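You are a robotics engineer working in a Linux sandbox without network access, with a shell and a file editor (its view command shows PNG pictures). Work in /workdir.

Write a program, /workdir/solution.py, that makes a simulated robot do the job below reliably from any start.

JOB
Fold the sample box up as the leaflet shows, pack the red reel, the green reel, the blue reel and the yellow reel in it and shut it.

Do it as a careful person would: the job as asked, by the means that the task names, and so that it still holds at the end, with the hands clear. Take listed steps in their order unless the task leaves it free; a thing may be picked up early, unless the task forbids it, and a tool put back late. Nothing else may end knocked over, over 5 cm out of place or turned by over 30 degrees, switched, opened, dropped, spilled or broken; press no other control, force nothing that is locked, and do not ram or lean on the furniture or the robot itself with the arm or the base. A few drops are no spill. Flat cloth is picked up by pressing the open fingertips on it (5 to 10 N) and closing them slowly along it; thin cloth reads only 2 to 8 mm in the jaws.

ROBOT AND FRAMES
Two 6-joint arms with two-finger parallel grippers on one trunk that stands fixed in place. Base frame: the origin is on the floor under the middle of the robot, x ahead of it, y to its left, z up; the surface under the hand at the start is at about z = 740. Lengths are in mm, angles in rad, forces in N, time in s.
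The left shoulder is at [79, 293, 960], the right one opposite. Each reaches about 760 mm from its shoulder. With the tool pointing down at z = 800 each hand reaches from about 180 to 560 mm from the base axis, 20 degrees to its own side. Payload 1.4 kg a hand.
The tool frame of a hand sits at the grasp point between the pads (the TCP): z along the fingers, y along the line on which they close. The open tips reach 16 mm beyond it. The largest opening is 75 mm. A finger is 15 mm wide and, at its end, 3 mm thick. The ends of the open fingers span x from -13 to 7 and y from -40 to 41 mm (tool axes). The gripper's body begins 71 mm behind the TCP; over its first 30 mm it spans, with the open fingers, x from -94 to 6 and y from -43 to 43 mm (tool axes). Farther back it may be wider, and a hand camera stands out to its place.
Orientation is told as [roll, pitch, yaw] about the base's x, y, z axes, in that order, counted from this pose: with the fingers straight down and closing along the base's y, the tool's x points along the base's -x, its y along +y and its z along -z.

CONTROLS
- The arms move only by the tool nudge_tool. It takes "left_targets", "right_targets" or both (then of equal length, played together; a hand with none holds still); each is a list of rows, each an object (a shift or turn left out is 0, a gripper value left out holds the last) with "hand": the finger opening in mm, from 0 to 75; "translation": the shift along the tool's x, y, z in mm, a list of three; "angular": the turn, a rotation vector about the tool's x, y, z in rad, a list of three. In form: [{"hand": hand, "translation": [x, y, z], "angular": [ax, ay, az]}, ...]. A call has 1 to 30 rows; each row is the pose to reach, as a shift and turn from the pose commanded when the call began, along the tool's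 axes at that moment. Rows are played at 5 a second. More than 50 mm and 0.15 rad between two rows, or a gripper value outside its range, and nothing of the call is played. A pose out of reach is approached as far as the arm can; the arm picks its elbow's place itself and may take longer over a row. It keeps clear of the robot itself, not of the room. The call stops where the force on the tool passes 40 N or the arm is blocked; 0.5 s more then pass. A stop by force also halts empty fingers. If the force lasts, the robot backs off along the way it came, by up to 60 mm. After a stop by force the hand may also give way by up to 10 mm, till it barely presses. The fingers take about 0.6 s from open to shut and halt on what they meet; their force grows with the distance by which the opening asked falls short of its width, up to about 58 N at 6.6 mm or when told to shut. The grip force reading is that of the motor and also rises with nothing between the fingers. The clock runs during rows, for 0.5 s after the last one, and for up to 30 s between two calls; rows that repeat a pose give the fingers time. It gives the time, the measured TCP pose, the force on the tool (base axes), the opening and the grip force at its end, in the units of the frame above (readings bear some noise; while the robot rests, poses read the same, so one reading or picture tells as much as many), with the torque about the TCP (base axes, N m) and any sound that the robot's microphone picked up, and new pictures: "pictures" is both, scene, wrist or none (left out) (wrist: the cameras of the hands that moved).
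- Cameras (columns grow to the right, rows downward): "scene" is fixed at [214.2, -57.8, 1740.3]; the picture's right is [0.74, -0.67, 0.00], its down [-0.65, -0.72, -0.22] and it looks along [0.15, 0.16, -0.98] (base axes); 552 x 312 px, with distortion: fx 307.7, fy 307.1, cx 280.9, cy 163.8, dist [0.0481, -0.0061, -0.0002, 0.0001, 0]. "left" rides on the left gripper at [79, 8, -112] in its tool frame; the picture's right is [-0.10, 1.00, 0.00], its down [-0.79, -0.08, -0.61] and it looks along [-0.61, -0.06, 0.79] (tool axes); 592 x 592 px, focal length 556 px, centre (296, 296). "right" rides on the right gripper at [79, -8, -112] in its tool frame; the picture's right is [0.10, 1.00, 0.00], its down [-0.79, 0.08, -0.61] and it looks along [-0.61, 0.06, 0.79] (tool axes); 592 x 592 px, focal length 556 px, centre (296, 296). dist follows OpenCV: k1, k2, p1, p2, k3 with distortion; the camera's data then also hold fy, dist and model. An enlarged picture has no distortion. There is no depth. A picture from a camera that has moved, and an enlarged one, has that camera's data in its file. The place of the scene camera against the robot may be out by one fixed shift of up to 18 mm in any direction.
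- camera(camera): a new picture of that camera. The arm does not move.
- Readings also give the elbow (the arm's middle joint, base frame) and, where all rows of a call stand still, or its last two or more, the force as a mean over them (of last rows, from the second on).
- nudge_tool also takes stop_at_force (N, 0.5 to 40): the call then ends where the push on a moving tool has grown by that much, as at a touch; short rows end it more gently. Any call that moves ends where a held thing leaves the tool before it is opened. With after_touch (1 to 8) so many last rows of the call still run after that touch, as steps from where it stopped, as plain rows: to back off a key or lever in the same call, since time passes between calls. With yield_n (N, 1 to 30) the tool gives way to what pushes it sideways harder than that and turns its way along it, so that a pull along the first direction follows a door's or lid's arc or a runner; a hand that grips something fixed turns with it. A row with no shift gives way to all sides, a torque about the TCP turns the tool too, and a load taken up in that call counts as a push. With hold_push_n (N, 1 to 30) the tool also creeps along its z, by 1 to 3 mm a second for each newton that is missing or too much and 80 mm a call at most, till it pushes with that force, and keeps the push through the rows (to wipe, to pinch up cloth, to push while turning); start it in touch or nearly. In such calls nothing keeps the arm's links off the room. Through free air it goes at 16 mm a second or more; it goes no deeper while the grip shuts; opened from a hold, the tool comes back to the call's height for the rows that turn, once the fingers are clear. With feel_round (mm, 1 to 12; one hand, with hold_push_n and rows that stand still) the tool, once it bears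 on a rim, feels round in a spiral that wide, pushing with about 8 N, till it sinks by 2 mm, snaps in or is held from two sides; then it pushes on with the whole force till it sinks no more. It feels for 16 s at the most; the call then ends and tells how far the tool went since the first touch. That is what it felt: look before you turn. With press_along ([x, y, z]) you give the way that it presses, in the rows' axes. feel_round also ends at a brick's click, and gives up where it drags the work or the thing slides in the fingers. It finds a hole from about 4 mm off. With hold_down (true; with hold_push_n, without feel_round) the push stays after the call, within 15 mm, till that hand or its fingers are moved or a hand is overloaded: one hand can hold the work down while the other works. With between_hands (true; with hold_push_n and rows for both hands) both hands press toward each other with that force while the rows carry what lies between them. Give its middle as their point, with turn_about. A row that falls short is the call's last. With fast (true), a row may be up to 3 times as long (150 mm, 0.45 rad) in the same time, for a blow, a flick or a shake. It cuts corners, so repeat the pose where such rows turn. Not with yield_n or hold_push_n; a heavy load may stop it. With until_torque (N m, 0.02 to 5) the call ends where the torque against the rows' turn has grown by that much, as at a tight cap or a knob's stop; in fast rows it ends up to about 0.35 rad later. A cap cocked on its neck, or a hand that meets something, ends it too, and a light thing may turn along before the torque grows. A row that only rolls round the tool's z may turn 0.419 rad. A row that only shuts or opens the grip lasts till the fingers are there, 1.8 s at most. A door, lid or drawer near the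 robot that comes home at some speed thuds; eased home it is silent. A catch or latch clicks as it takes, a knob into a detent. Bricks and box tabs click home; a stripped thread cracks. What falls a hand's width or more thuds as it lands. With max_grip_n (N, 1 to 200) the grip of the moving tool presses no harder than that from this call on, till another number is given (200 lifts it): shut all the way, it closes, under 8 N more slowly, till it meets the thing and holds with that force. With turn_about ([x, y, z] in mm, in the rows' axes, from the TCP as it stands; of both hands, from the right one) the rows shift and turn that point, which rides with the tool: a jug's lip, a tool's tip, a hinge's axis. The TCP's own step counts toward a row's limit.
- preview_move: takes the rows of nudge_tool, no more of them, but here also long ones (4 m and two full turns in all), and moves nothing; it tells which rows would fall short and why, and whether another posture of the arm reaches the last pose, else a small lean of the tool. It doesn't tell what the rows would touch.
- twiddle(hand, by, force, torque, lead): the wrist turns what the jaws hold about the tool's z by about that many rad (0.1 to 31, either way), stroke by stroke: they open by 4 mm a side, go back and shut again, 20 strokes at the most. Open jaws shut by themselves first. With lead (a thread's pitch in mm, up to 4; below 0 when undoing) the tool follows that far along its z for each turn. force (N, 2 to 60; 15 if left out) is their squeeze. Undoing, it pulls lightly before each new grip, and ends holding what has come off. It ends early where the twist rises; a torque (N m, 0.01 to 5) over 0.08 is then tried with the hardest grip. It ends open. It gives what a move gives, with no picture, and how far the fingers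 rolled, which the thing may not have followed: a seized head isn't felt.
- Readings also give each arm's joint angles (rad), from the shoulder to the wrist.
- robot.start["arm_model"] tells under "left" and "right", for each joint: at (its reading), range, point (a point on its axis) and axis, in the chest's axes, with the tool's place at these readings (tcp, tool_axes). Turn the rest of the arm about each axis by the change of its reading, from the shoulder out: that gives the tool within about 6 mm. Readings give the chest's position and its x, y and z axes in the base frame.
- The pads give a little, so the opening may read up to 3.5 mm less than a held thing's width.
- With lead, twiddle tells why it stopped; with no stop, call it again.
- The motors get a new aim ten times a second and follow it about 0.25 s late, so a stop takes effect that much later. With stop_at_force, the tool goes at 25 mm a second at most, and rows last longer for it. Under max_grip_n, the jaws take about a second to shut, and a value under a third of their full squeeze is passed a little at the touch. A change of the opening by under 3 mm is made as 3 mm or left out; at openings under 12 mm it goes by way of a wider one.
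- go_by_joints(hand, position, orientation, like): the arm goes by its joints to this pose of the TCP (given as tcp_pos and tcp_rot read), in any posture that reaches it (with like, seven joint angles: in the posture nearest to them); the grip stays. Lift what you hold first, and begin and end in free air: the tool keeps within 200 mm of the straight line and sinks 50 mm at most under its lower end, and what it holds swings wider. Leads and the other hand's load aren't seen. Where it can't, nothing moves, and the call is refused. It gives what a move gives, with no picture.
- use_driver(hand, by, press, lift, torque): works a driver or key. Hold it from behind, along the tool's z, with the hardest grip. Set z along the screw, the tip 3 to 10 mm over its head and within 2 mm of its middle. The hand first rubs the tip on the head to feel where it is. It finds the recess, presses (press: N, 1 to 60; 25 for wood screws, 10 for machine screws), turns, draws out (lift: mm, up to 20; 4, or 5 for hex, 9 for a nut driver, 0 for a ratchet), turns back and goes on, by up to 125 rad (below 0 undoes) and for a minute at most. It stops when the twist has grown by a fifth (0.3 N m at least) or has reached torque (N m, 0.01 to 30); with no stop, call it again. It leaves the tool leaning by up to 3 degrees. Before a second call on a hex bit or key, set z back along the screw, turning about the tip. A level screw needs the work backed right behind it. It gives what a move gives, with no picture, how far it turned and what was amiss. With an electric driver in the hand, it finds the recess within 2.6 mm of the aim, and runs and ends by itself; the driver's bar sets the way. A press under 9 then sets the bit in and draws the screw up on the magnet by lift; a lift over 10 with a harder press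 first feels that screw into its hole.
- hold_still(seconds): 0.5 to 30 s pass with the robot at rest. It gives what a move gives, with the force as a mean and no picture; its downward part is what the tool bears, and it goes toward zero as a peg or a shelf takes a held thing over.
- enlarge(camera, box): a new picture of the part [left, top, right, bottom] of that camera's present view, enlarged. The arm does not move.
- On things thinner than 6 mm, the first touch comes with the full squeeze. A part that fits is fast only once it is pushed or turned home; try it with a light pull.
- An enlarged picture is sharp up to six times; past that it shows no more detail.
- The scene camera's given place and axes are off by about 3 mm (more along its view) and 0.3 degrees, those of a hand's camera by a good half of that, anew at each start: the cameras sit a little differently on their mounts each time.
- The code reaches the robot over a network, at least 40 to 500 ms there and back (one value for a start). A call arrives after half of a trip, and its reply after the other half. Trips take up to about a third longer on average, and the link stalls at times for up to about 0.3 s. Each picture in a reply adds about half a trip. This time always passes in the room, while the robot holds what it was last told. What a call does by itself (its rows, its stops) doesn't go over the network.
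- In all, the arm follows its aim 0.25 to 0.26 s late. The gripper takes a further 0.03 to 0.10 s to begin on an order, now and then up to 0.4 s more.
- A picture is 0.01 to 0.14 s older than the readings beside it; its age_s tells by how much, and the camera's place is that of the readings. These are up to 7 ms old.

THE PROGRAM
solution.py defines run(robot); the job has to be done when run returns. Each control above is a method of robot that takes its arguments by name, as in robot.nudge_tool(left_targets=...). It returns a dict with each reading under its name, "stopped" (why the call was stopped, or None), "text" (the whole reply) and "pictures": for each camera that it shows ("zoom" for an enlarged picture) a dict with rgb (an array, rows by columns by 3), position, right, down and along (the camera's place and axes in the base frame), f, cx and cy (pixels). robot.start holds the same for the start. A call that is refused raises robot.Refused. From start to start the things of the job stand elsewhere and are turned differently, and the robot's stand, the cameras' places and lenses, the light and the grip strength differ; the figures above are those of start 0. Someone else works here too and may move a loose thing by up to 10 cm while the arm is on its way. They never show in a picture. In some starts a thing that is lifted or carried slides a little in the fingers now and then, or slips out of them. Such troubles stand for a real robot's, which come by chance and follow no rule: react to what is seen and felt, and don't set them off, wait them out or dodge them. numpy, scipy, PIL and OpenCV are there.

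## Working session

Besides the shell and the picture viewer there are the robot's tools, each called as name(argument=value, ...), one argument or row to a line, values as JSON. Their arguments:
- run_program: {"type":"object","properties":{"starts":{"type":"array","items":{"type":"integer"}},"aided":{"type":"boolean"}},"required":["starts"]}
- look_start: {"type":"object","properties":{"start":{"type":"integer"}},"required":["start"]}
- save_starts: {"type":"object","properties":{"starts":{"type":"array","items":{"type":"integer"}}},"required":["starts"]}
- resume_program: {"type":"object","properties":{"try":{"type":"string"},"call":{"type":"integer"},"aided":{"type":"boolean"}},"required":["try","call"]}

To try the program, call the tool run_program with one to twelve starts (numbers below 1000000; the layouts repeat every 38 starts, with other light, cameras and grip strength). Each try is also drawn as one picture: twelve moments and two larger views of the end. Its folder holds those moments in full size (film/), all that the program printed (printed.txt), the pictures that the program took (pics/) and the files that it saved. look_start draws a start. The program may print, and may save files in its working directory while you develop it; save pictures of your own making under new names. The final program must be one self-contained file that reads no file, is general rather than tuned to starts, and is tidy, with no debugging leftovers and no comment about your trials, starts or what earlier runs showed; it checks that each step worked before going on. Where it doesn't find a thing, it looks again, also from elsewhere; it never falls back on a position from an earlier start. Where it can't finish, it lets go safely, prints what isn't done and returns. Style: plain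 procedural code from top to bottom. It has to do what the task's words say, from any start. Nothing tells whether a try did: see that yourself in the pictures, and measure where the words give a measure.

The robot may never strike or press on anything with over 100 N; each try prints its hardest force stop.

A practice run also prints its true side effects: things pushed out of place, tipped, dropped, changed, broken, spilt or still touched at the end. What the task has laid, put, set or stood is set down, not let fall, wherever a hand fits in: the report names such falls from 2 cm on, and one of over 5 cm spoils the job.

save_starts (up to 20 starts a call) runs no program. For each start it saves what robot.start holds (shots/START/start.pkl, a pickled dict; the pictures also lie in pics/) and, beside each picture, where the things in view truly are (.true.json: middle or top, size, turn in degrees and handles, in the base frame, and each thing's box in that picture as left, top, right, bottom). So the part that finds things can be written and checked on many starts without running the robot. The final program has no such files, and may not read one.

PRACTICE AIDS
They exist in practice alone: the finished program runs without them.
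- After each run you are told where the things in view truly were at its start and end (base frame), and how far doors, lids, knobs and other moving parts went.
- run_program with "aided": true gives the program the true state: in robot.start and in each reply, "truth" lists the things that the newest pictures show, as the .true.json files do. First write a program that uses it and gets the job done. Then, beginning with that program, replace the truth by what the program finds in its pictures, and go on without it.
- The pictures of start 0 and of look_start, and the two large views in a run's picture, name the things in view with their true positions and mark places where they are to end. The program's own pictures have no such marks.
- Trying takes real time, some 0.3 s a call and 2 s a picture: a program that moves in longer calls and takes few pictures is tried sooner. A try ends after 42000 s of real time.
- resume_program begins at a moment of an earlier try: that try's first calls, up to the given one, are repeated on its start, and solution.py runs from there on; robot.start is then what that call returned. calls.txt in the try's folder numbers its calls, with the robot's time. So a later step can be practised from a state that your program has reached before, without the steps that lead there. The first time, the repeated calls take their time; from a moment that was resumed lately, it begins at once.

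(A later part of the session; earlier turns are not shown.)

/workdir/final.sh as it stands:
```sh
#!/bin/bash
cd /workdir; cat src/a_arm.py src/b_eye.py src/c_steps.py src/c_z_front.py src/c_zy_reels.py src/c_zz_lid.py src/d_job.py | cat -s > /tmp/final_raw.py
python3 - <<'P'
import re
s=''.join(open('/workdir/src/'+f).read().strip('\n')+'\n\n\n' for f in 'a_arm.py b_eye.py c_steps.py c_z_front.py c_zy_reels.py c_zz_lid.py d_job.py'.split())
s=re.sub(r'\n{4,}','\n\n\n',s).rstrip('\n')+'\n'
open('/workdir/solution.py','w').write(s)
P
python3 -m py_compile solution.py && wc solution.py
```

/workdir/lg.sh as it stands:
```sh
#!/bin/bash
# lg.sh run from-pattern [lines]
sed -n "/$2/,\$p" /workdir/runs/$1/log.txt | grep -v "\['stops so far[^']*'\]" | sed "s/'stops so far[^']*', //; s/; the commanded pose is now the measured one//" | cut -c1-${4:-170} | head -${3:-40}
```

run_program(
  starts=[23,99],
  aided=true,
)

```text
start 23: the program ran to its end; ended at 2009 s after 802 calls; force stops 0; side effects: none; picture: runs/149_start23/film.png
truly, at the start (base frame, mm): sample box middle [311.0, -153.0, 741.0], turned -85.0 degrees; reel middle [398.0, 217.0, 754.0], turned -142.0 degrees; sample box inside top [313.0, -153.0, 743.0], turned -85.0 degrees; reel middle [454.0, 147.0, 754.0], turned -142.0 degrees; reel middle [304.0, -392.0, 754.0], turned -92.0 degrees; reel middle [394.0, -395.0, 754.0], turned -92.0 degrees; sample box left side middle [302.0, -48.0, 741.0], turned to -0.0 degrees (shut 90.0, open 0.0); sample box left front ear middle [205.0, -57.0, 741.0], turned to -0.0 degrees (shut 90.0, open 0.0); sample box left back ear middle [397.0, -40.0, 741.0], turned to 0.0 degrees (shut 90.0, open 0.0); sample box right side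 middle [321.0, -259.0, 741.0], turned to -0.0 degrees (shut 90.0, open 0.0); sample box front wall middle [216.0, -162.0, 741.0], turned to -0.0 degrees (shut 90.0, open 0.0); sample box wall top middle [189.0, -164.0, 741.0], turned to -0.0 degrees (shut 90.0, open 0.0); sample box back wall middle [407.0, -145.0, 741.0], turned to -0.0 degrees (shut 90.0, open 0.0); sample box right back ear middle [415.0, -250.0, 741.0], turned to 0.0 degrees (shut 90.0, open 0.0); sample box inner wall middle [162.0, -166.0, 741.0], turned to 0.0 degrees (shut 90.0, open 0.0); sample box left lid wing middle [492.0, -42.0, 741.0], turned to 0.0 degrees (shut 90.0, open 0.0)
truly, at the end (base frame, mm): sample box middle [364.0, -43.0, 741.0], turned -92.0 degrees; reel middle [348.0, -9.0, 753.0], turned -124.0 degrees; second sample tray middle [349.0, -393.0, 746.0], turned -92.0 degrees; sample box right side middle [361.0, -124.0, 766.0], turned to 89.5 degrees (shut 90.0, open 0.0); sample box right lid wing middle [365.0, -118.0, 774.0], turned to 94.9 degrees (shut 90.0, open 0.0); first sample tray middle [426.0, 182.0, 746.0], turned -142.0 degrees; sample box wall top middle [295.0, -40.0, 790.0], turned to 87.1 degrees (shut 90.0, open 0.0); sample box lid flap middle [304.0, -40.0, 775.0], turned to 88.6 degrees (shut 90.0, open 0.0); sample box front wall middle [292.0, -40.0, 766.0], turned to 89.4 degrees (shut 90.0, open 0.0); sample box inner wall middle [299.0, -40.0, 766.0], turned to 92.0 degrees (shut 90.0, open 0.0); sample box lid middle [371.0, -43.0, 792.0], turned to 90.6 degrees (shut 90.0, open 0.0); sample box left side middle [367.0, 39.0, 766.0], turned to 89.5 degrees (shut 90.0, open 0.0); sample box left lid wing middle [370.0, 34.0, 774.0],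 turned to 90.4 degrees (shut 90.0, open 0.0); sample box left front ear middle [297.0, 12.0, 766.0], turned to 89.6 degrees (shut 90.0, open 0.0); sample box back wall middle [436.0, -45.0, 766.0], turned to 87.2 degrees (shut 90.0, open 0.0); near end flap middle [400.0, 635.0, 741.0], turned to 150.0 degrees (shut 0.0, open 170.0)
truly, parts that move: sample box left side turns from 90 (shut) to 0 (open) degrees: -0 at the start, -0 to 145.6 on the way, 89.5 at the end; sample box left front ear turns from 90 (shut) to 0 (open) degrees: -0 at the start, -25.7 to 172 on the way, 89.6 at the end; sample box left back ear turns from 90 (shut) to 0 (open) degrees: 0 at the start, -25.6 to 172 on the way, 89.4 at the end; sample box right side turns from 90 (shut) to 0 (open) degrees: -0 at the start, -0 to 147.8 on the way, 89.5 at the end; sample box front wall turns from 90 (shut) to 0 (open) degrees: -0 at the start, -0 to 90.7 on the way, 89.4 at the end; sample box wall top turns from 90 (shut) to 0 (open) degrees: -0 at the start, -0 to 97.8 on the way, 87.1 at the end; sample box back wall turns from 90 (shut) to 0 (open) degrees: -0 at the start, -1.1 to 90.5 on the way, 87.2 at the end; sample box right back ear turns from 90 (shut) to 0 (open) degrees: 0 at the start, -31.3 to 172 on the way, 89.4 at the end
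The box is folded, packed and shut.

start 99: the program ran to its end; ended at 1967 s after 843 calls; force stops 0; side effects: none; picture: runs/149_start99/film.png
truly, at the start (base frame, mm): sample box middle [311.0, -153.0, 741.0], turned -85.0 degrees; reel middle [398.0, 217.0, 754.0], turned -142.0 degrees; sample box inside top [313.0, -153.0, 743.0], turned -85.0 degrees; reel middle [454.0, 147.0, 754.0], turned -142.0 degrees; reel middle [304.0, -392.0, 754.0], turned -92.0 degrees; reel middle [394.0, -395.0, 754.0], turned -92.0 degrees; sample box left side middle [302.0, -48.0, 741.0], turned to -0.0 degrees (shut 90.0, open 0.0); second sample tray middle [349.0, -393.0, 746.0], turned -92.0 degrees; sample box right side middle [321.0, -259.0, 741.0], turned to -0.0 degrees (shut 90.0, open 0.0); sample box right back ear middle [415.0, -250.0, 741.0], turned to 0.0 degrees (shut 90.0, open 0.0); sample box left front ear middle [205.0, -57.0, 741.0], turned to -0.0 degrees (shut 90.0, open 0.0); sample box left back ear middle [397.0, -40.0, 741.0], turned to 0.0 degrees (shut 90.0, open 0.0); sample box right front ear middle [223.0, -267.0, 741.0], turned to -0.0 degrees (shut 90.0, open 0.0); sample box right lid wing middle [508.0, -232.0, 741.0], turned to 0.0 degrees (shut 90.0, open 0.0); sample box back wall middle [407.0, -145.0, 741.0], turned to -0.0 degrees (shut 90.0, open 0.0); sample box front wall middle [216.0, -162.0, 741.0], turned to -0.0 degrees (shut 90.0, open 0.0)
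truly, at the end (base frame, mm): sample box middle [371.0, -40.0, 741.0], turned -89.0 degrees; second sample tray middle [349.0, -393.0, 746.0], turned -92.0 degrees; sample box right side middle [373.0, -121.0, 766.0], turned to 89.1 degrees (shut 90.0, open 0.0); sample box right lid wing middle [377.0, -116.0, 773.0], turned to 91.2 degrees (shut 90.0, open 0.0); first sample tray middle [426.0, 182.0, 746.0], turned -142.0 degrees; sample box wall top middle [303.0, -41.0, 790.0], turned to 86.5 degrees (shut 90.0, open 0.0); sample box lid flap middle [311.0, -41.0, 773.0], turned to 87.9 degrees (shut 90.0, open 0.0); sample box front wall middle [299.0, -41.0, 766.0], turned to 89.4 degrees (shut 90.0, open 0.0); sample box inner wall middle [306.0, -41.0, 766.0], turned to 92.6 degrees (shut 90.0, open 0.0); sample box left side middle [369.0, 42.0, 766.0], turned to 90.1 degrees (shut 90.0, open 0.0); sample box left lid wing middle [373.0, 37.0, 773.0], turned to 90.6 degrees (shut 90.0, open 0.0); sample box lid middle [378.0, -39.0, 791.0], turned to 91.6 degrees (shut 90.0, open 0.0); sample box left front ear middle [301.0, 11.0, 765.0], turned to 89.6 degrees (shut 90.0, open 0.0); sample box back wall middle [444.0, -38.0, 766.0], turned to 87.3 degrees (shut 90.0, open 0.0)
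truly, parts that move: sample box left side turns from 90 (shut) to 0 (open) degrees: -0 at the start, -0 to 145.5 on the way, 90.1 at the end; sample box right side turns from 90 (shut) to 0 (open) degrees: -0 at the start, -0 to 147.3 on the way, 89.1 at the end; sample box right back ear turns from 90 (shut) to 0 (open) degrees: 0 at the start, -29.4 to 172 on the way, 89.4 at the end; sample box left front ear turns from 90 (shut) to 0 (open) degrees: -0 at the start, -25.2 to 172 on the way, 89.6 at the end; sample box left back ear turns from 90 (shut) to 0 (open) degrees: 0 at the start, -25.2 to 172 on the way, 89.4 at the end; sample box right front ear turns from 90 (shut) to 0 (open) degrees: -0 at the start, -29.5 to 172 on the way, 89.6 at the end; sample box right lid wing turns from 90 (shut) to 0 (open) degrees: 0 at the start, 0 to 160.1 on the way, 91.2 at the end; sample box back wall turns from 90 (shut) to 0 (open) degrees: -0 at the start, -1.2 to 90.6 on the way, 87.3 at the end
The box is folded, packed and shut.
```

```bash
cd /workdir; for s in 23 99; do ./lg.sh 149_start$s '== 6' 12 130; grep -E "Trying|WRONG|TEXT.*(stopped|reach)|no (fit|angle|lid)" runs/149_start$s/log.txt | cut -c1-150; done; ./lg.sh 149_start23 '== 14' 14 150; ./final.sh; awk 'length>140' solution.py; grep -c -E "truth|pickle|MOCK" solution.py; cp solution.py dev/final_v2.py
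```

```text
== 6 fold the tuck up #375
  see #379 r 390,-50,2 err 0.2,4.0,0.0  2
  see #392 r 259,-69,1 err 1.8,2.1,0.6 tuck=0(-0) 2
    break_crease #399 | 255,-71,742 y0 t0 tuck=22
  see #403 r 257,-69,1 err 1.9,2.1,0.5 tuck=24(22) 2
    sweep #428 | 254,-70,742 y0 t0 inner=92 tuck=67
  see #434 r 256,-68,0 err 2.3,2.5,0.1 tuck=67(67) 2
== 7 fold the left wing up #435
  see #439 l 257,-69,0 err 2.6,1.9,0.4 lw=0(0) 2
    break_crease #447 | 253,-74,742 y-1 t0 lw=20 top=87
  see #452 l 256,-73,-0 err 2.5,1.1,0.6 lw=21(20) 2
  see #463 l 278,-61,-0 err 1.7,1.5,0.9 lw=21(20) 2
  no fit 148
  no fit 161
  no angle ('left side', 'left front ear', 'left back ear') 221
  no angle ('right side', 'right front ear', 'right back ear') 257
== 6 fold the tuck up #367
  see #371 r 388,-50,2 err 0.5,3.0,0.8  2
  see #384 r 258,-65,0 err 1.9,1.9,0.3 tuck=0(-0) 2
    break_crease #391 | 256,-67,742 y0 t0 inner=93 top=86 tuck=22
  see #395 r 258,-65,0 err 2.0,1.6,0.3 tuck=25(22) 2
    sweep #419 | 256,-67,742 y0 t0 tuck=63
  see #425 r 257,-65,0 err 1.4,2.4,0.0 tuck=63(63) 2
== 7 fold the left wing up #426
  see #430 l 259,-65,0 err 2.6,1.8,0.2 lw=0(0) 2
  see #441 l 278,-64,0 err 0.9,1.4,1.0 lw=1(0) 2
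    break_crease #449 | 276,-67,742 y-1 t0 lw=20
  see #454 l 278,-66,-1 err 2.4,1.5,0.5 lw=22(20) 2
  no angle ('right side', 'right front ear', 'right back ear') 251
   TEXT 349 ['stopped in row 2 (left hand): the held thing left the tool; the commanded pose is now the measured one']
== 14 shut the lid #701
  see #705 l 366,-40,0 err 2.6,1.6,1.4  2
    swing_lid #758 l e[0,0,2] F[2,0,3] o63.2 g0 | 362,-41,741 y1 t0 back=52 lbe=93 lid=61 rbe=90
    tuck_in #786 l e[0,7,-7] F[-3,1,1] o65.4 g0 | 364,-42,741 y-2 t0 back=88 lbe=89 lid=89 tuck=90
  see #801 l 366,-40,-1 err 2.2,2.9,0.7 back=87(87) lid=91(91) 2
The box is folded, packed and shut.
 1649 10514 78287 solution.py
0
```

run_program(
  starts=[26,27,28,29,30,31],
)

```text
start 26: the program ran to its end; ended at 1800 s after 764 calls; force stops 0; side effects: none; picture: runs/150_start26/film.png
truly, at the start (base frame, mm): sample box middle [317.0, 42.0, 741.0], turned -69.0 degrees; reel middle [268.0, 353.0, 754.0], turned -80.0 degrees; sample box inside top [319.0, 43.0, 743.0], turned -69.0 degrees; reel middle [356.0, 368.0, 754.0], turned -80.0 degrees; reel middle [291.0, -259.0, 754.0], turned -145.0 degrees; reel middle [342.0, -333.0, 754.0], turned -145.0 degrees; sample box right front ear middle [265.0, -92.0, 741.0], turned to -0.0 degrees (shut 90.0, open 0.0); sample box front wall middle [228.0, 7.0, 741.0], turned to -0.0 degrees (shut 90.0, open 0.0); sample box wall top middle [203.0, -3.0, 741.0], turned to -0.0 degrees (shut 90.0, open 0.0); sample box right side middle [356.0, -57.0, 741.0], turned to -0.0 degrees (shut 90.0, open 0.0); sample box inner wall middle [177.0, -13.0, 741.0], turned to 0.0 degrees (shut 90.0, open 0.0); sample box left side middle [279.0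, 140.0, 741.0], turned to -0.0 degrees (shut 90.0, open 0.0); sample box left back ear middle [368.0, 175.0, 741.0], turned to 0.0 degrees (shut 90.0, open 0.0); sample box left front ear middle [188.0, 105.0, 741.0], turned to -0.0 degrees (shut 90.0, open 0.0); sample box back wall middle [406.0, 77.0, 741.0], turned to -0.0 degrees (shut 90.0, open 0.0); sample box right back ear middle [444.0, -22.0, 741.0], turned to 0.0 degrees (shut 90.0, open 0.0)
truly, at the end (base frame, mm): sample box middle [369.0, 9.0, 741.0], turned -90.0 degrees; second sample tray middle [317.0, -296.0, 746.0], turned -145.0 degrees; first sample tray middle [312.0, 360.0, 746.0], turned -80.0 degrees; sample box left side middle [369.0, 90.0, 766.0], turned to 90.0 degrees (shut 90.0, open 0.0); sample box left lid wing middle [373.0, 86.0, 772.0], turned to 90.2 degrees (shut 90.0, open 0.0); sample box left front ear middle [300.0, 61.0, 766.0], turned to 89.6 degrees (shut 90.0, open 0.0); sample box right side middle [370.0, -73.0, 766.0], turned to 89.1 degrees (shut 90.0, open 0.0); sample box right lid wing middle [374.0, -68.0, 772.0], turned to 89.7 degrees (shut 90.0, open 0.0); sample box wall top middle [301.0, 8.0, 790.0], turned to 86.6 degrees (shut 90.0, open 0.0); sample box lid flap middle [309.0, 8.0, 772.0], turned to 87.7 degrees (shut 90.0, open 0.0); sample box front wall middle [297.0, 8.0, 766.0], turned to 89.4 degrees (shut 90.0, open 0.0); sample box inner wall middle [304.0, 8.0, 766.0], turned to 92.5 degrees (shut 90.0, open 0.0); sample box lid middle [376.0, 9.0, 791.0], turned to 91.8 degrees (shut 90.0, open 0.0); sample box back wall middle [442.0, 9.0, 766.0], turned to 87.3 degrees (shut 90.0, open 0.0)
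truly, parts that move: sample box right front ear turns from 90 (shut) to 0 (open) degrees: -0 at the start, -24.3 to 172 on the way, 89.6 at the end; sample box front wall turns from 90 (shut) to 0 (open) degrees: -0 at the start, -0 to 90.7 on the way, 89.4 at the end; sample box wall top turns from 90 (shut) to 0 (open) degrees: -0 at the start, -0 to 98 on the way, 86.6 at the end; sample box right side turns from 90 (shut) to 0 (open) degrees: -0 at the start, -0 to 145.1 on the way, 89.1 at the end; sample box inner wall turns from 90 (shut) to 0 (open) degrees: 0 at the start, 0 to 106.7 on the way, 92.5 at the end; sample box left side turns from 90 (shut) to 0 (open) degrees: -0 at the start, -0 to 146.3 on the way, 90 at the end; sample box left back ear turns from 90 (shut) to 0 (open) degrees: 0 at the start, -27.5 to 172 on the way, 89.4 at the end; sample box left front ear turns from 90 (shut) to 0 (open) degrees: -0 at the start, -27.5 to 172 on the way, 89.6 at the end
The box is folded, packed and shut.

start 27: the program ran to its end; ended at 1869 s after 768 calls; force stops 0; side effects: none; picture: runs/150_start27/film.png
truly, at the start (base frame, mm): sample box middle [335.0, 60.0, 741.0], turned -102.0 degrees; reel middle [332.0, 364.0, 754.0], turned -45.0 degrees; sample box inside top [336.0, 60.0, 743.0], turned -102.0 degrees; reel middle [396.0, 428.0, 754.0], turned -45.0 degrees; reel middle [339.0, -215.0, 754.0], turned -94.0 degrees; reel middle [429.0, -221.0, 754.0], turned -94.0 degrees; sample box right side middle [313.0, -43.0, 741.0], turned to -0.0 degrees (shut 90.0, open 0.0); sample box right front ear middle [218.0, -24.0, 741.0], turned to -0.0 degrees (shut 90.0, open 0.0); sample box left front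 ear middle [261.0, 183.0, 741.0], turned to -0.0 degrees (shut 90.0, open 0.0); sample box left side middle [356.0, 163.0, 741.0], turned to -0.0 degrees (shut 90.0, open 0.0); sample box right back ear middle [406.0, -63.0, 741.0], turned to 0.0 degrees (shut 90.0, open 0.0); sample box front wall middle [241.0, 79.0, 741.0], turned to -0.0 degrees (shut 90.0, open 0.0); sample box wall top middle [214.0, 85.0, 741.0], turned to -0.0 degrees (shut 90.0, open 0.0); sample box inner wall middle [187.0, 90.0, 741.0], turned to 0.0 degrees (shut 90.0, open 0.0); second sample tray middle [384.0, -218.0, 746.0], turned -94.0 degrees; sample box back wall middle [428.0, 41.0, 741.0], turned to -0.0 degrees (shut 90.0, open 0.0)
truly, at the end (base frame, mm): sample box middle [370.0, 1.0, 741.0], turned -90.0 degrees; sample box inside top [371.0, 1.0, 743.0], turned -90.0 degrees; first sample tray middle [364.0, 396.0, 746.0], turned -45.0 degrees; second sample tray middle [384.0, -218.0, 746.0], turned -94.0 degrees; sample box left side middle [370.0, 83.0, 766.0], turned to 89.8 degrees (shut 90.0, open 0.0); sample box left lid wing middle [374.0, 78.0, 772.0], turned to 90.1 degrees (shut 90.0, open 0.0); sample box left front ear middle [301.0, 54.0, 766.0], turned to 89.6 degrees (shut 90.0, open 0.0); sample box right side middle [369.0, -80.0, 766.0], turned to 89.9 degrees (shut 90.0, open 0.0); sample box wall top middle [301.0, 1.0, 790.0], turned to 87.1 degrees (shut 90.0, open 0.0); sample box lid flap middle [309.0, 1.0, 772.0], turned to 87.5 degrees (shut 90.0, open 0.0); sample box front wall middle [298.0, 1.0, 766.0], turned to 89.4 degrees (shut 90.0, open 0.0); sample box inner wall middle [305.0, 1.0, 766.0], turned to 92.1 degrees (shut 90.0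, open 0.0); sample box lid middle [377.0, 1.0, 790.0], turned to 92.0 degrees (shut 90.0, open 0.0); sample box back wall middle [442.0, 1.0, 766.0], turned to 87.3 degrees (shut 90.0, open 0.0)
truly, parts that move: sample box right side turns from 90 (shut) to 0 (open) degrees: -0 at the start, -0 to 146.4 on the way, 89.9 at the end; sample box right front ear turns from 90 (shut) to 0 (open) degrees: -0 at the start, -27.6 to 172 on the way, 89.6 at the end; sample box left front ear turns from 90 (shut) to 0 (open) degrees: -0 at the start, -27 to 172 on the way, 89.6 at the end; sample box left side turns from 90 (shut) to 0 (open) degrees: -0 at the start, -0 to 146.1 on the way, 89.8 at the end; sample box right back ear turns from 90 (shut) to 0 (open) degrees: 0 at the start, -27.6 to 172 on the way, 89.4 at the end; sample box front wall turns from 90 (shut) to 0 (open) degrees: -0 at the start, -0 to 90.7 on the way, 89.4 at the end; sample box wall top turns from 90 (shut) to 0 (open) degrees: -0 at the start, -0 to 98 on the way, 87.1 at the end; sample box inner wall turns from 90 (shut) to 0 (open) degrees: 0 at the start, 0 to 109.9 on the way, 92.1 at the end
The box is folded, packed and shut.

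start 28: the program ran to its end; ended at 1758 s after 737 calls; force stops 2, the hardest at 40 N; side effects: none; picture: runs/150_start28/film.png
truly, at the start (base frame, mm): sample box middle [353.0, 31.0, 741.0], turned -107.0 degrees; reel middle [428.0, 377.0, 754.0], turned 148.0 degrees; sample box inside top [355.0, 30.0, 743.0], turned -107.0 degrees; reel middle [380.0, 301.0, 754.0], turned 148.0 degrees; reel middle [423.0, -252.0, 754.0], turned -77.0 degrees; sample box right side middle [323.0, -71.0, 741.0], turned to -0.0 degrees (shut 90.0, open 0.0); sample box right back ear middle [414.0, -98.0, 741.0], turned to 0.0 degrees (shut 90.0, open 0.0); sample box right front ear middle [229.0, -43.0, 741.0], turned to -0.0 degrees (shut 90.0, open 0.0); sample box back wall middle [445.0, 3.0, 741.0], turned to -0.0 degrees (shut 90.0, open 0.0); sample box front wall middle [261.0, 58.0, 741.0], turned to -0.0 degrees (shut 90.0, open 0.0); sample box wall top middle [235.0, 66.0, 741.0], turned to -0.0 degrees (shut 90.0, open 0.0); sample box inner wall middle [209.0, 74.0, 741.0], turned to 0.0 degrees (shut 90.0, open 0.0); sample box right lid wing middle [507.0, -115.0, 741.0], turned to 0.0 degrees (shut 90.0, open 0.0); sample box left front ear middle [290.0, 160.0, 741.0], turned to -0.0 degrees (shut 90.0, open 0.0); second sample tray middle [379.0, -262.0, 746.0], turned -77.0 degrees; sample box left side middle [383.0, 132.0, 741.0], turned to -0.0 degrees (shut 90.0, open 0.0)
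truly, at the end (base frame, mm): sample box middle [399.0, -4.0, 742.0], turned -91.0 degrees; reel middle [428.0, 377.0, 754.0], turned 148.0 degrees; sample box inside top [401.0, -4.0, 743.0], turned -91.0 degrees; reel middle [380.0, 301.0, 754.0], turned 148.0 degrees; reel middle [335.0, -271.0, 754.0], turned -77.0 degrees; reel middle [423.0, -252.0, 754.0], turned -77.0 degrees; second sample tray middle [379.0, -262.0, 746.0], turned -77.0 degrees; first sample tray middle [404.0, 339.0, 746.0], turned 148.0 degrees; sample box right front ear middle [332.0, -57.0, 768.0], turned to 94.8 degrees (shut 90.0, open 0.0); sample box right side middle [398.0, -88.0, 766.0], turned to 84.0 degrees (shut 90.0, open 0.0); sample box left front ear middle [334.0, 53.0, 768.0], turned to 93.6 degrees (shut 90.0, open 0.0); sample box left side middle [401.0, 80.0, 766.0], turned to 84.0 degrees (shut 90.0, open 0.0); sample box wall top middle [299.0, -1.0, 783.0], turned to 54.2 degrees (shut 90.0, open 0.0); sample box inner wall middle [323.0, -2.0, 792.0], turned to 58.8 degrees (shut 90.0, open 0.0); sample box front wall middle [313.0, -2.0, 761.0], turned to 52.3 degrees (shut 90.0, open 0.0); sample box right back ear middle [465.0, -62.0, 768.0], turned to 92.9 degrees (shut 90.0, open 0.0)
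truly, parts that move: sample box right side turns from 90 (shut) to 0 (open) degrees: -0 at the start, -0 to 146.1 on the way, 84 at the end; sample box right back ear turns from 90 (shut) to 0 (open) degrees: 0 at the start, -26.9 to 172 on the way, 92.9 at the end; sample box right front ear turns from 90 (shut) to 0 (open) degrees: -0 at the start, -26.9 to 172 on the way, 94.8 at the end; sample box back wall turns from 90 (shut) to 0 (open) degrees: -0 at the start, -1 to 1.5 on the way, -0 at the end; sample box front wall turns from 90 (shut) to 0 (open) degrees: -0 at the start, -0 to 90.7 on the way, 52.3 at the end; sample box wall top turns from 90 (shut) to 0 (open) degrees: -0 at the start, -0 to 97.5 on the way, 54.2 at the end; sample box inner wall turns from 90 (shut) to 0 (open) degrees: 0 at the start, 0 to 111.3 on the way, 58.8 at the end; sample box right lid wing turns from 90 (shut) to 0 (open) degrees: 0 at the start, 0 to 0 on the way, 0 at the end
Trying to roll the front wall over: a move was stopped in row 5 (left hand): the force on the tool passed its limit at 40 N (the readings are from after the stop); the commanded pose is now the measured one.
Trying to roll the front wall over: the box does not stay in its place.
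Trying to roll the front wall over: a move was stopped in row 2 (left hand): the force on the tool passed its limit at 40 N (the readings are from after the stop); the commanded pose is now the measured one.
Not done: roll the front wall over, fold the tuck up, fold the left wing up, fold the right wing up, crease the back wall, pack the red reel, pack the green reel, pack the blue reel, pack the yellow reel, shut the lid.

start 29: the program ran to its end; ended at 1844 s after 746 calls; force stops 0; side effects: none; picture: runs/150_start29/film.png
truly, at the start (base frame, mm): sample box middle [362.0, 17.0, 741.0], turned -121.0 degrees; reel middle [422.0, 277.0, 754.0], turned -45.0 degrees; sample box inside top [364.0, 16.0, 743.0], turned -121.0 degrees; reel middle [485.0, 341.0, 754.0], turned -45.0 degrees; reel middle [357.0, -328.0, 754.0], turned 25.0 degrees; reel middle [319.0, -246.0, 754.0], turned 25.0 degrees; sample box left front ear middle [334.0, 157.0, 741.0], turned to -0.0 degrees (shut 90.0, open 0.0); sample box left side middle [417.0, 107.0, 741.0], turned to -0.0 degrees (shut 90.0, open 0.0); sample box right side middle [307.0, -74.0, 741.0], turned to -0.0 degrees (shut 90.0, open 0.0); sample box front wall middle [281.0, 67.0, 741.0], turned to -0.0 degrees (shut 90.0, open 0.0); sample box wall top middle [257.0, 81.0, 741.0], turned to -0.0 degrees (shut 90.0, open 0.0); sample box inner wall middle [234.0, 95.0, 741.0], turned to 0.0 degrees (shut 90.0, open 0.0); sample box right front ear middle [224.0, -23.0, 741.0], turned to -0.0 degrees (shut 90.0, open 0.0); first sample tray middle [454.0, 309.0, 746.0], turned -45.0 degrees; sample box right back ear middle [389.0, -123.0, 741.0], turned to 0.0 degrees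 (shut 90.0, open 0.0); sample box left back ear middle [499.0, 57.0, 741.0], turned to 0.0 degrees (shut 90.0, open 0.0)
truly, at the end (base frame, mm): sample box middle [380.0, 8.0, 741.0], turned -89.0 degrees; second sample tray middle [338.0, -287.0, 746.0], turned 25.0 degrees; first sample tray middle [454.0, 309.0, 746.0], turned -45.0 degrees; sample box left side middle [378.0, 90.0, 766.0], turned to 90.0 degrees (shut 90.0, open 0.0); sample box left lid wing middle [382.0, 85.0, 772.0], turned to 90.5 degrees (shut 90.0, open 0.0); sample box right side middle [381.0, -74.0, 766.0], turned to 89.1 degrees (shut 90.0, open 0.0); sample box left front ear middle [310.0, 59.0, 766.0], turned to 89.6 degrees (shut 90.0, open 0.0); sample box wall top middle [311.0, 7.0, 790.0], turned to 86.4 degrees (shut 90.0, open 0.0); sample box lid flap middle [320.0, 7.0, 771.0], turned to 87.5 degrees (shut 90.0, open 0.0); sample box front wall middle [308.0, 7.0, 766.0], turned to 89.4 degrees (shut 90.0, open 0.0); sample box inner wall middle [315.0, 7.0, 766.0], turned to 92.8 degrees (shut 90.0, open 0.0); sample box lid middle [387.0, 8.0, 790.0], turned to 92.1 degrees (shut 90.0, open 0.0); sample box back wall middle [453.0, 10.0, 766.0], turned to 87.3 degrees (shut 90.0, open 0.0)
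truly, parts that move: sample box left front ear turns from 90 (shut) to 0 (open) degrees: -0 at the start, -22.4 to 172 on the way, 89.6 at the end; sample box left side turns from 90 (shut) to 0 (open) degrees: -0 at the start, -0 to 144.4 on the way, 90 at the end; sample box right side turns from 90 (shut) to 0 (open) degrees: -0 at the start, -0 to 145.6 on the way, 89.1 at the end; sample box front wall turns from 90 (shut) to 0 (open) degrees: -0 at the start, -0 to 90.7 on the way, 89.4 at the end; sample box wall top turns from 90 (shut) to 0 (open) degrees: -0 at the start, -0 to 97.6 on the way, 86.4 at the end; sample box inner wall turns from 90 (shut) to 0 (open) degrees: 0 at the start, 0 to 111.3 on the way, 92.8 at the end; sample box right front ear turns from 90 (shut) to 0 (open) degrees: -0 at the start, -25.8 to 172 on the way, 89.6 at the end; sample box right back ear turns from 90 (shut) to 0 (open) degrees: 0 at the start, -25.8 to 172 on the way, 89.4 at the end
The box is folded, packed and shut.

start 30: the program ran to its end; ended at 2018 s after 860 calls; force stops 0; side effects: none; picture: runs/150_start30/film.png
truly, at the start (base frame, mm): sample box middle [424.0, 70.0, 741.0], turned -78.0 degrees; reel middle [517.0, 425.0, 754.0], turned 169.0 degrees; sample box inside top [426.0, 70.0, 743.0], turned -78.0 degrees; reel middle [501.0, 337.0, 754.0], turned 169.0 degrees; reel middle [558.0, -177.0, 754.0], turned 87.0 degrees; reel middle [468.0, -173.0, 754.0], turned 87.0 degrees; first sample tray middle [509.0, 381.0, 746.0], turned 169.0 degrees; second sample tray middle [513.0, -175.0, 746.0], turned 87.0 degrees; sample box left front ear middle [307.0, 153.0, 741.0], turned to -0.0 degrees (shut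 90.0, open 0.0); sample box left side middle [402.0, 173.0, 741.0], turned to -0.0 degrees (shut 90.0, open 0.0)
truly, at the end (base frame, mm): sample box middle [364.0, 10.0, 741.0], turned -88.0 degrees; sample box inside top [366.0, 10.0, 743.0], turned -88.0 degrees; sample box left side middle [362.0, 91.0, 766.0], turned to 90.2 degrees (shut 90.0, open 0.0); sample box left lid wing middle [366.0, 87.0, 772.0], turned to 90.3 degrees (shut 90.0, open 0.0); sample box left front ear middle [294.0, 60.0, 765.0], turned to 89.6 degrees (shut 90.0, open 0.0); sample box right side middle [366.0, -72.0, 766.0], turned to 89.3 degrees (shut 90.0, open 0.0); sample box wall top middle [295.0, 8.0, 790.0], turned to 87.3 degrees (shut 90.0, open 0.0); sample box lid flap middle [304.0, 8.0, 771.0], turned to 87.2 degrees (shut 90.0, open 0.0); sample box front wall middle [292.0, 8.0, 766.0], turned to 89.4 degrees (shut 90.0, open 0.0); sample box inner wall middle [299.0, 8.0, 766.0], turned to 91.9 degrees (shut 90.0, open 0.0); first sample tray middle [509.0, 381.0, 746.0], turned 169.0 degrees; sample box lid middle [371.0, 10.0, 790.0], turned to 92.4 degrees (shut 90.0, open 0.0); second sample tray middle [513.0, -175.0, 746.0], turned 87.0 degrees; sample box back wall middle [437.0, 12.0, 766.0], turned to 87.3 degrees (shut 90.0, open 0.0)
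truly, parts that move: sample box left front ear turns from 90 (shut) to 0 (open) degrees: -0 at the start, -27.9 to 172 on the way, 89.6 at the end; sample box left side turns from 90 (shut) to 0 (open) degrees: -0 at the start, -0 to 146.7 on the way, 90.2 at the end; sample box wall top turns from 90 (shut) to 0 (open) degrees: -0 at the start, -0 to 98 on the way, 87.3 at the end; sample box inner wall turns from 90 (shut) to 0 (open) degrees: 0 at the start, 0 to 109.8 on the way, 91.9 at the end; sample box front wall turns from 90 (shut) to 0 (open) degrees: -0 at the start, -0 to 90.7 on the way, 89.4 at the end; sample box left back ear turns from 90 (shut) to 0 (open) degrees: 0 at the start, -27.9 to 172 on the way, 89.4 at the end; sample box back wall turns from 90 (shut) to 0 (open) degrees: -0 at the start, -0.9 to 90.5 on the way, 87.3 at the end; sample box left lid wing turns from 90 (shut) to 0 (open) degrees: 0 at the start, 0 to 164.2 on the way, 90.3 at the end
The box is folded, packed and shut.

start 31: the program ran to its end; ended at 1971 s after 797 calls; force stops 0; side effects: none; picture: runs/150_start31/film.png
truly, at the start (base frame, mm): sample box middle [458.0, -100.0, 741.0], turned -63.0 degrees; reel middle [478.0, 194.0, 754.0], turned -82.0 degrees; sample box inside top [459.0, -99.0, 743.0], turned -63.0 degrees; reel middle [567.0, 207.0, 754.0], turned -82.0 degrees; reel middle [569.0, -405.0, 754.0], turned 52.0 degrees; reel middle [498.0, -349.0, 754.0], turned 52.0 degrees; sample box right front ear middle [419.0, -238.0, 741.0], turned to -0.0 degrees (shut 90.0, open 0.0); sample box inner wall middle [324.0, -168.0, 741.0], turned to 0.0 degrees (shut 90.0, open 0.0); sample box wall top middle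 [348.0, -155.0, 741.0], turned to -0.0 degrees (shut 90.0, open 0.0); sample box front wall middle [372.0, -143.0, 741.0], turned to -0.0 degrees (shut 90.0, open 0.0); sample box right side middle [506.0, -194.0, 741.0], turned to -0.0 degrees (shut 90.0, open 0.0); sample box left front ear middle [323.0, -50.0, 741.0], turned to -0.0 degrees (shut 90.0, open 0.0); second sample tray middle [534.0, -377.0, 746.0], turned 52.0 degrees; sample box left side middle [410.0, -5.0, 741.0], turned to -0.0 degrees (shut 90.0, open 0.0); sample box right back ear middle [590.0, -150.0, 741.0], turned to 0.0 degrees (shut 90.0, open 0.0); near end flap middle [500.0, 635.0, 741.0], turned to 150.0 degrees (shut 0.0, open 170.0)
truly, at the end (base frame, mm): sample box middle [368.0, 1.0, 741.0], turned -88.0 degrees; reel middle [352.0, 39.0, 753.0], turned -67.0 degrees; sample box right side middle [370.0, -80.0, 766.0], turned to 90.0 degrees (shut 90.0, open 0.0); sample box right lid wing middle [374.0, -75.0, 773.0], turned to 91.9 degrees (shut 90.0, open 0.0); sample box left side middle [366.0, 83.0, 766.0], turned to 89.7 degrees (shut 90.0, open 0.0); sample box left lid wing middle [370.0, 78.0, 773.0], turned to 91.3 degrees (shut 90.0, open 0.0); sample box left front ear middle [298.0, 52.0, 766.0], turned to 89.6 degrees (shut 90.0, open 0.0); sample box wall top middle [299.0, -1.0, 790.0], turned to 87.3 degrees (shut 90.0, open 0.0); sample box lid flap middle [308.0, -1.0, 774.0], turned to 88.2 degrees (shut 90.0, open 0.0); sample box front wall middle [296.0, -1.0, 766.0], turned to 89.4 degrees (shut 90.0, open 0.0); sample box inner wall middle [303.0, -1.0, 766.0], turned to 91.9 degrees (shut 90.0, open 0.0); second sample tray middle [534.0, -377.0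, 746.0], turned 52.0 degrees; sample box lid middle [375.0, 1.0, 791.0], turned to 91.1 degrees (shut 90.0, open 0.0); first sample tray middle [522.0, 201.0, 746.0], turned -82.0 degrees; sample box back wall middle [441.0, 3.0, 766.0], turned to 87.2 degrees (shut 90.0, open 0.0)
truly, parts that move: sample box right front ear turns from 90 (shut) to 0 (open) degrees: -0 at the start, -28.2 to 172 on the way, 89.6 at the end; sample box inner wall turns from 90 (shut) to 0 (open) degrees: 0 at the start, 0 to 110.9 on the way, 91.9 at the end; sample box wall top turns from 90 (shut) to 0 (open) degrees: -0 at the start, -0 to 98 on the way, 87.3 at the end; sample box front wall turns from 90 (shut) to 0 (open) degrees: -0 at the start, -0 to 90.7 on the way, 89.4 at the end; sample box right side turns from 90 (shut) to 0 (open) degrees: -0 at the start, -0 to 147 on the way, 90 at the end; sample box left front ear turns from 90 (shut) to 0 (open) degrees: -0 at the start, -26.7 to 172 on the way, 89.6 at the end; sample box left side turns from 90 (shut) to 0 (open) degrees: -0 at the start, -0 to 146.1 on the way, 89.7 at the end; sample box right back ear turns from 90 (shut) to 0 (open) degrees: 0 at the start, -28.1 to 172 on the way, 89.4 at the end
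The box is folded, packed and shut.
```

```bash
cd /workdir; ls; ls runs 2>/dev/null | tail -20; cat final.sh b.sh lg.sh; wc -l src/*.py solution.py
```

```text
__pycache__
b.sh
ck
dev
final.sh
gap.sh
go.sh
lg.sh
mk.sh
mont.py
pics
rect.py
runs
shots
solution.py
src
start0
summ.py
145_start18
145_start19
145_start49
145_start55
146_start20
146_start21
146_start22
146_start23
146_start24
146_start25
148_start23
148_start61
149_start23
149_start99
150_start26
150_start27
150_start28
150_start29
150_start30
150_start31
#!/bin/bash
cd /workdir; cat src/a_arm.py src/b_eye.py src/c_steps.py src/c_z_front.py src/c_zy_reels.py src/c_zz_lid.py src/d_job.py | cat -s > /tmp/final_raw.py
python3 - <<'P'
import re
s=''.join(open('/workdir/src/'+f).read().strip('\n')+'\n\n\n' for f in 'a_arm.py b_eye.py c_steps.py c_z_front.py c_zy_reels.py c_zz_lid.py d_job.py'.split())
s=re.sub(r'\n{4,}','\n\n\n',s).rstrip('\n')+'\n'
open('/workdir/solution.py','w').write(s)
P
python3 -m py_compile solution.py && wc solution.py
#!/bin/bash
# usage: b.sh experiment [mock start]
cd /workdir; cat src/a_arm.py src/b_eye.py src/c_*.py src/d_job.py src/y_aid.py src/$1.py > solution.py
MOCK=1 python3 dev/mock.py ${2:-18} 2>&1 | grep -v -e "^ *[~^]" -e "^  File" -e Traceback | tail -${3:-8}
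#!/bin/bash
# lg.sh run from-pattern [lines]
sed -n "/$2/,\$p" /workdir/runs/$1/log.txt | grep -v "\['stops so far[^']*'\]" | sed "s/'stops so far[^']*', //; s/; the commanded pose is now the measured one//" | cut -c1-${4:-170} | head -${3:-40}
   434 src/a_arm.py
   433 src/b_eye.py
   338 src/c_steps.py
   127 src/c_z_front.py
   108 src/c_zy_reels.py
   170 src/c_zz_lid.py
    40 src/d_job.py
     6 src/e0.py
     4 src/e1.py
     6 src/e2.py
    19 src/e3.py
    15 src/e4.py
    32 src/e5.py
     8 src/e6.py
    11 src/e7.py
    11 src/e8.py
    24 src/e9.py
   226 src/y_aid.py
  1649 solution.py
  3661 total
```

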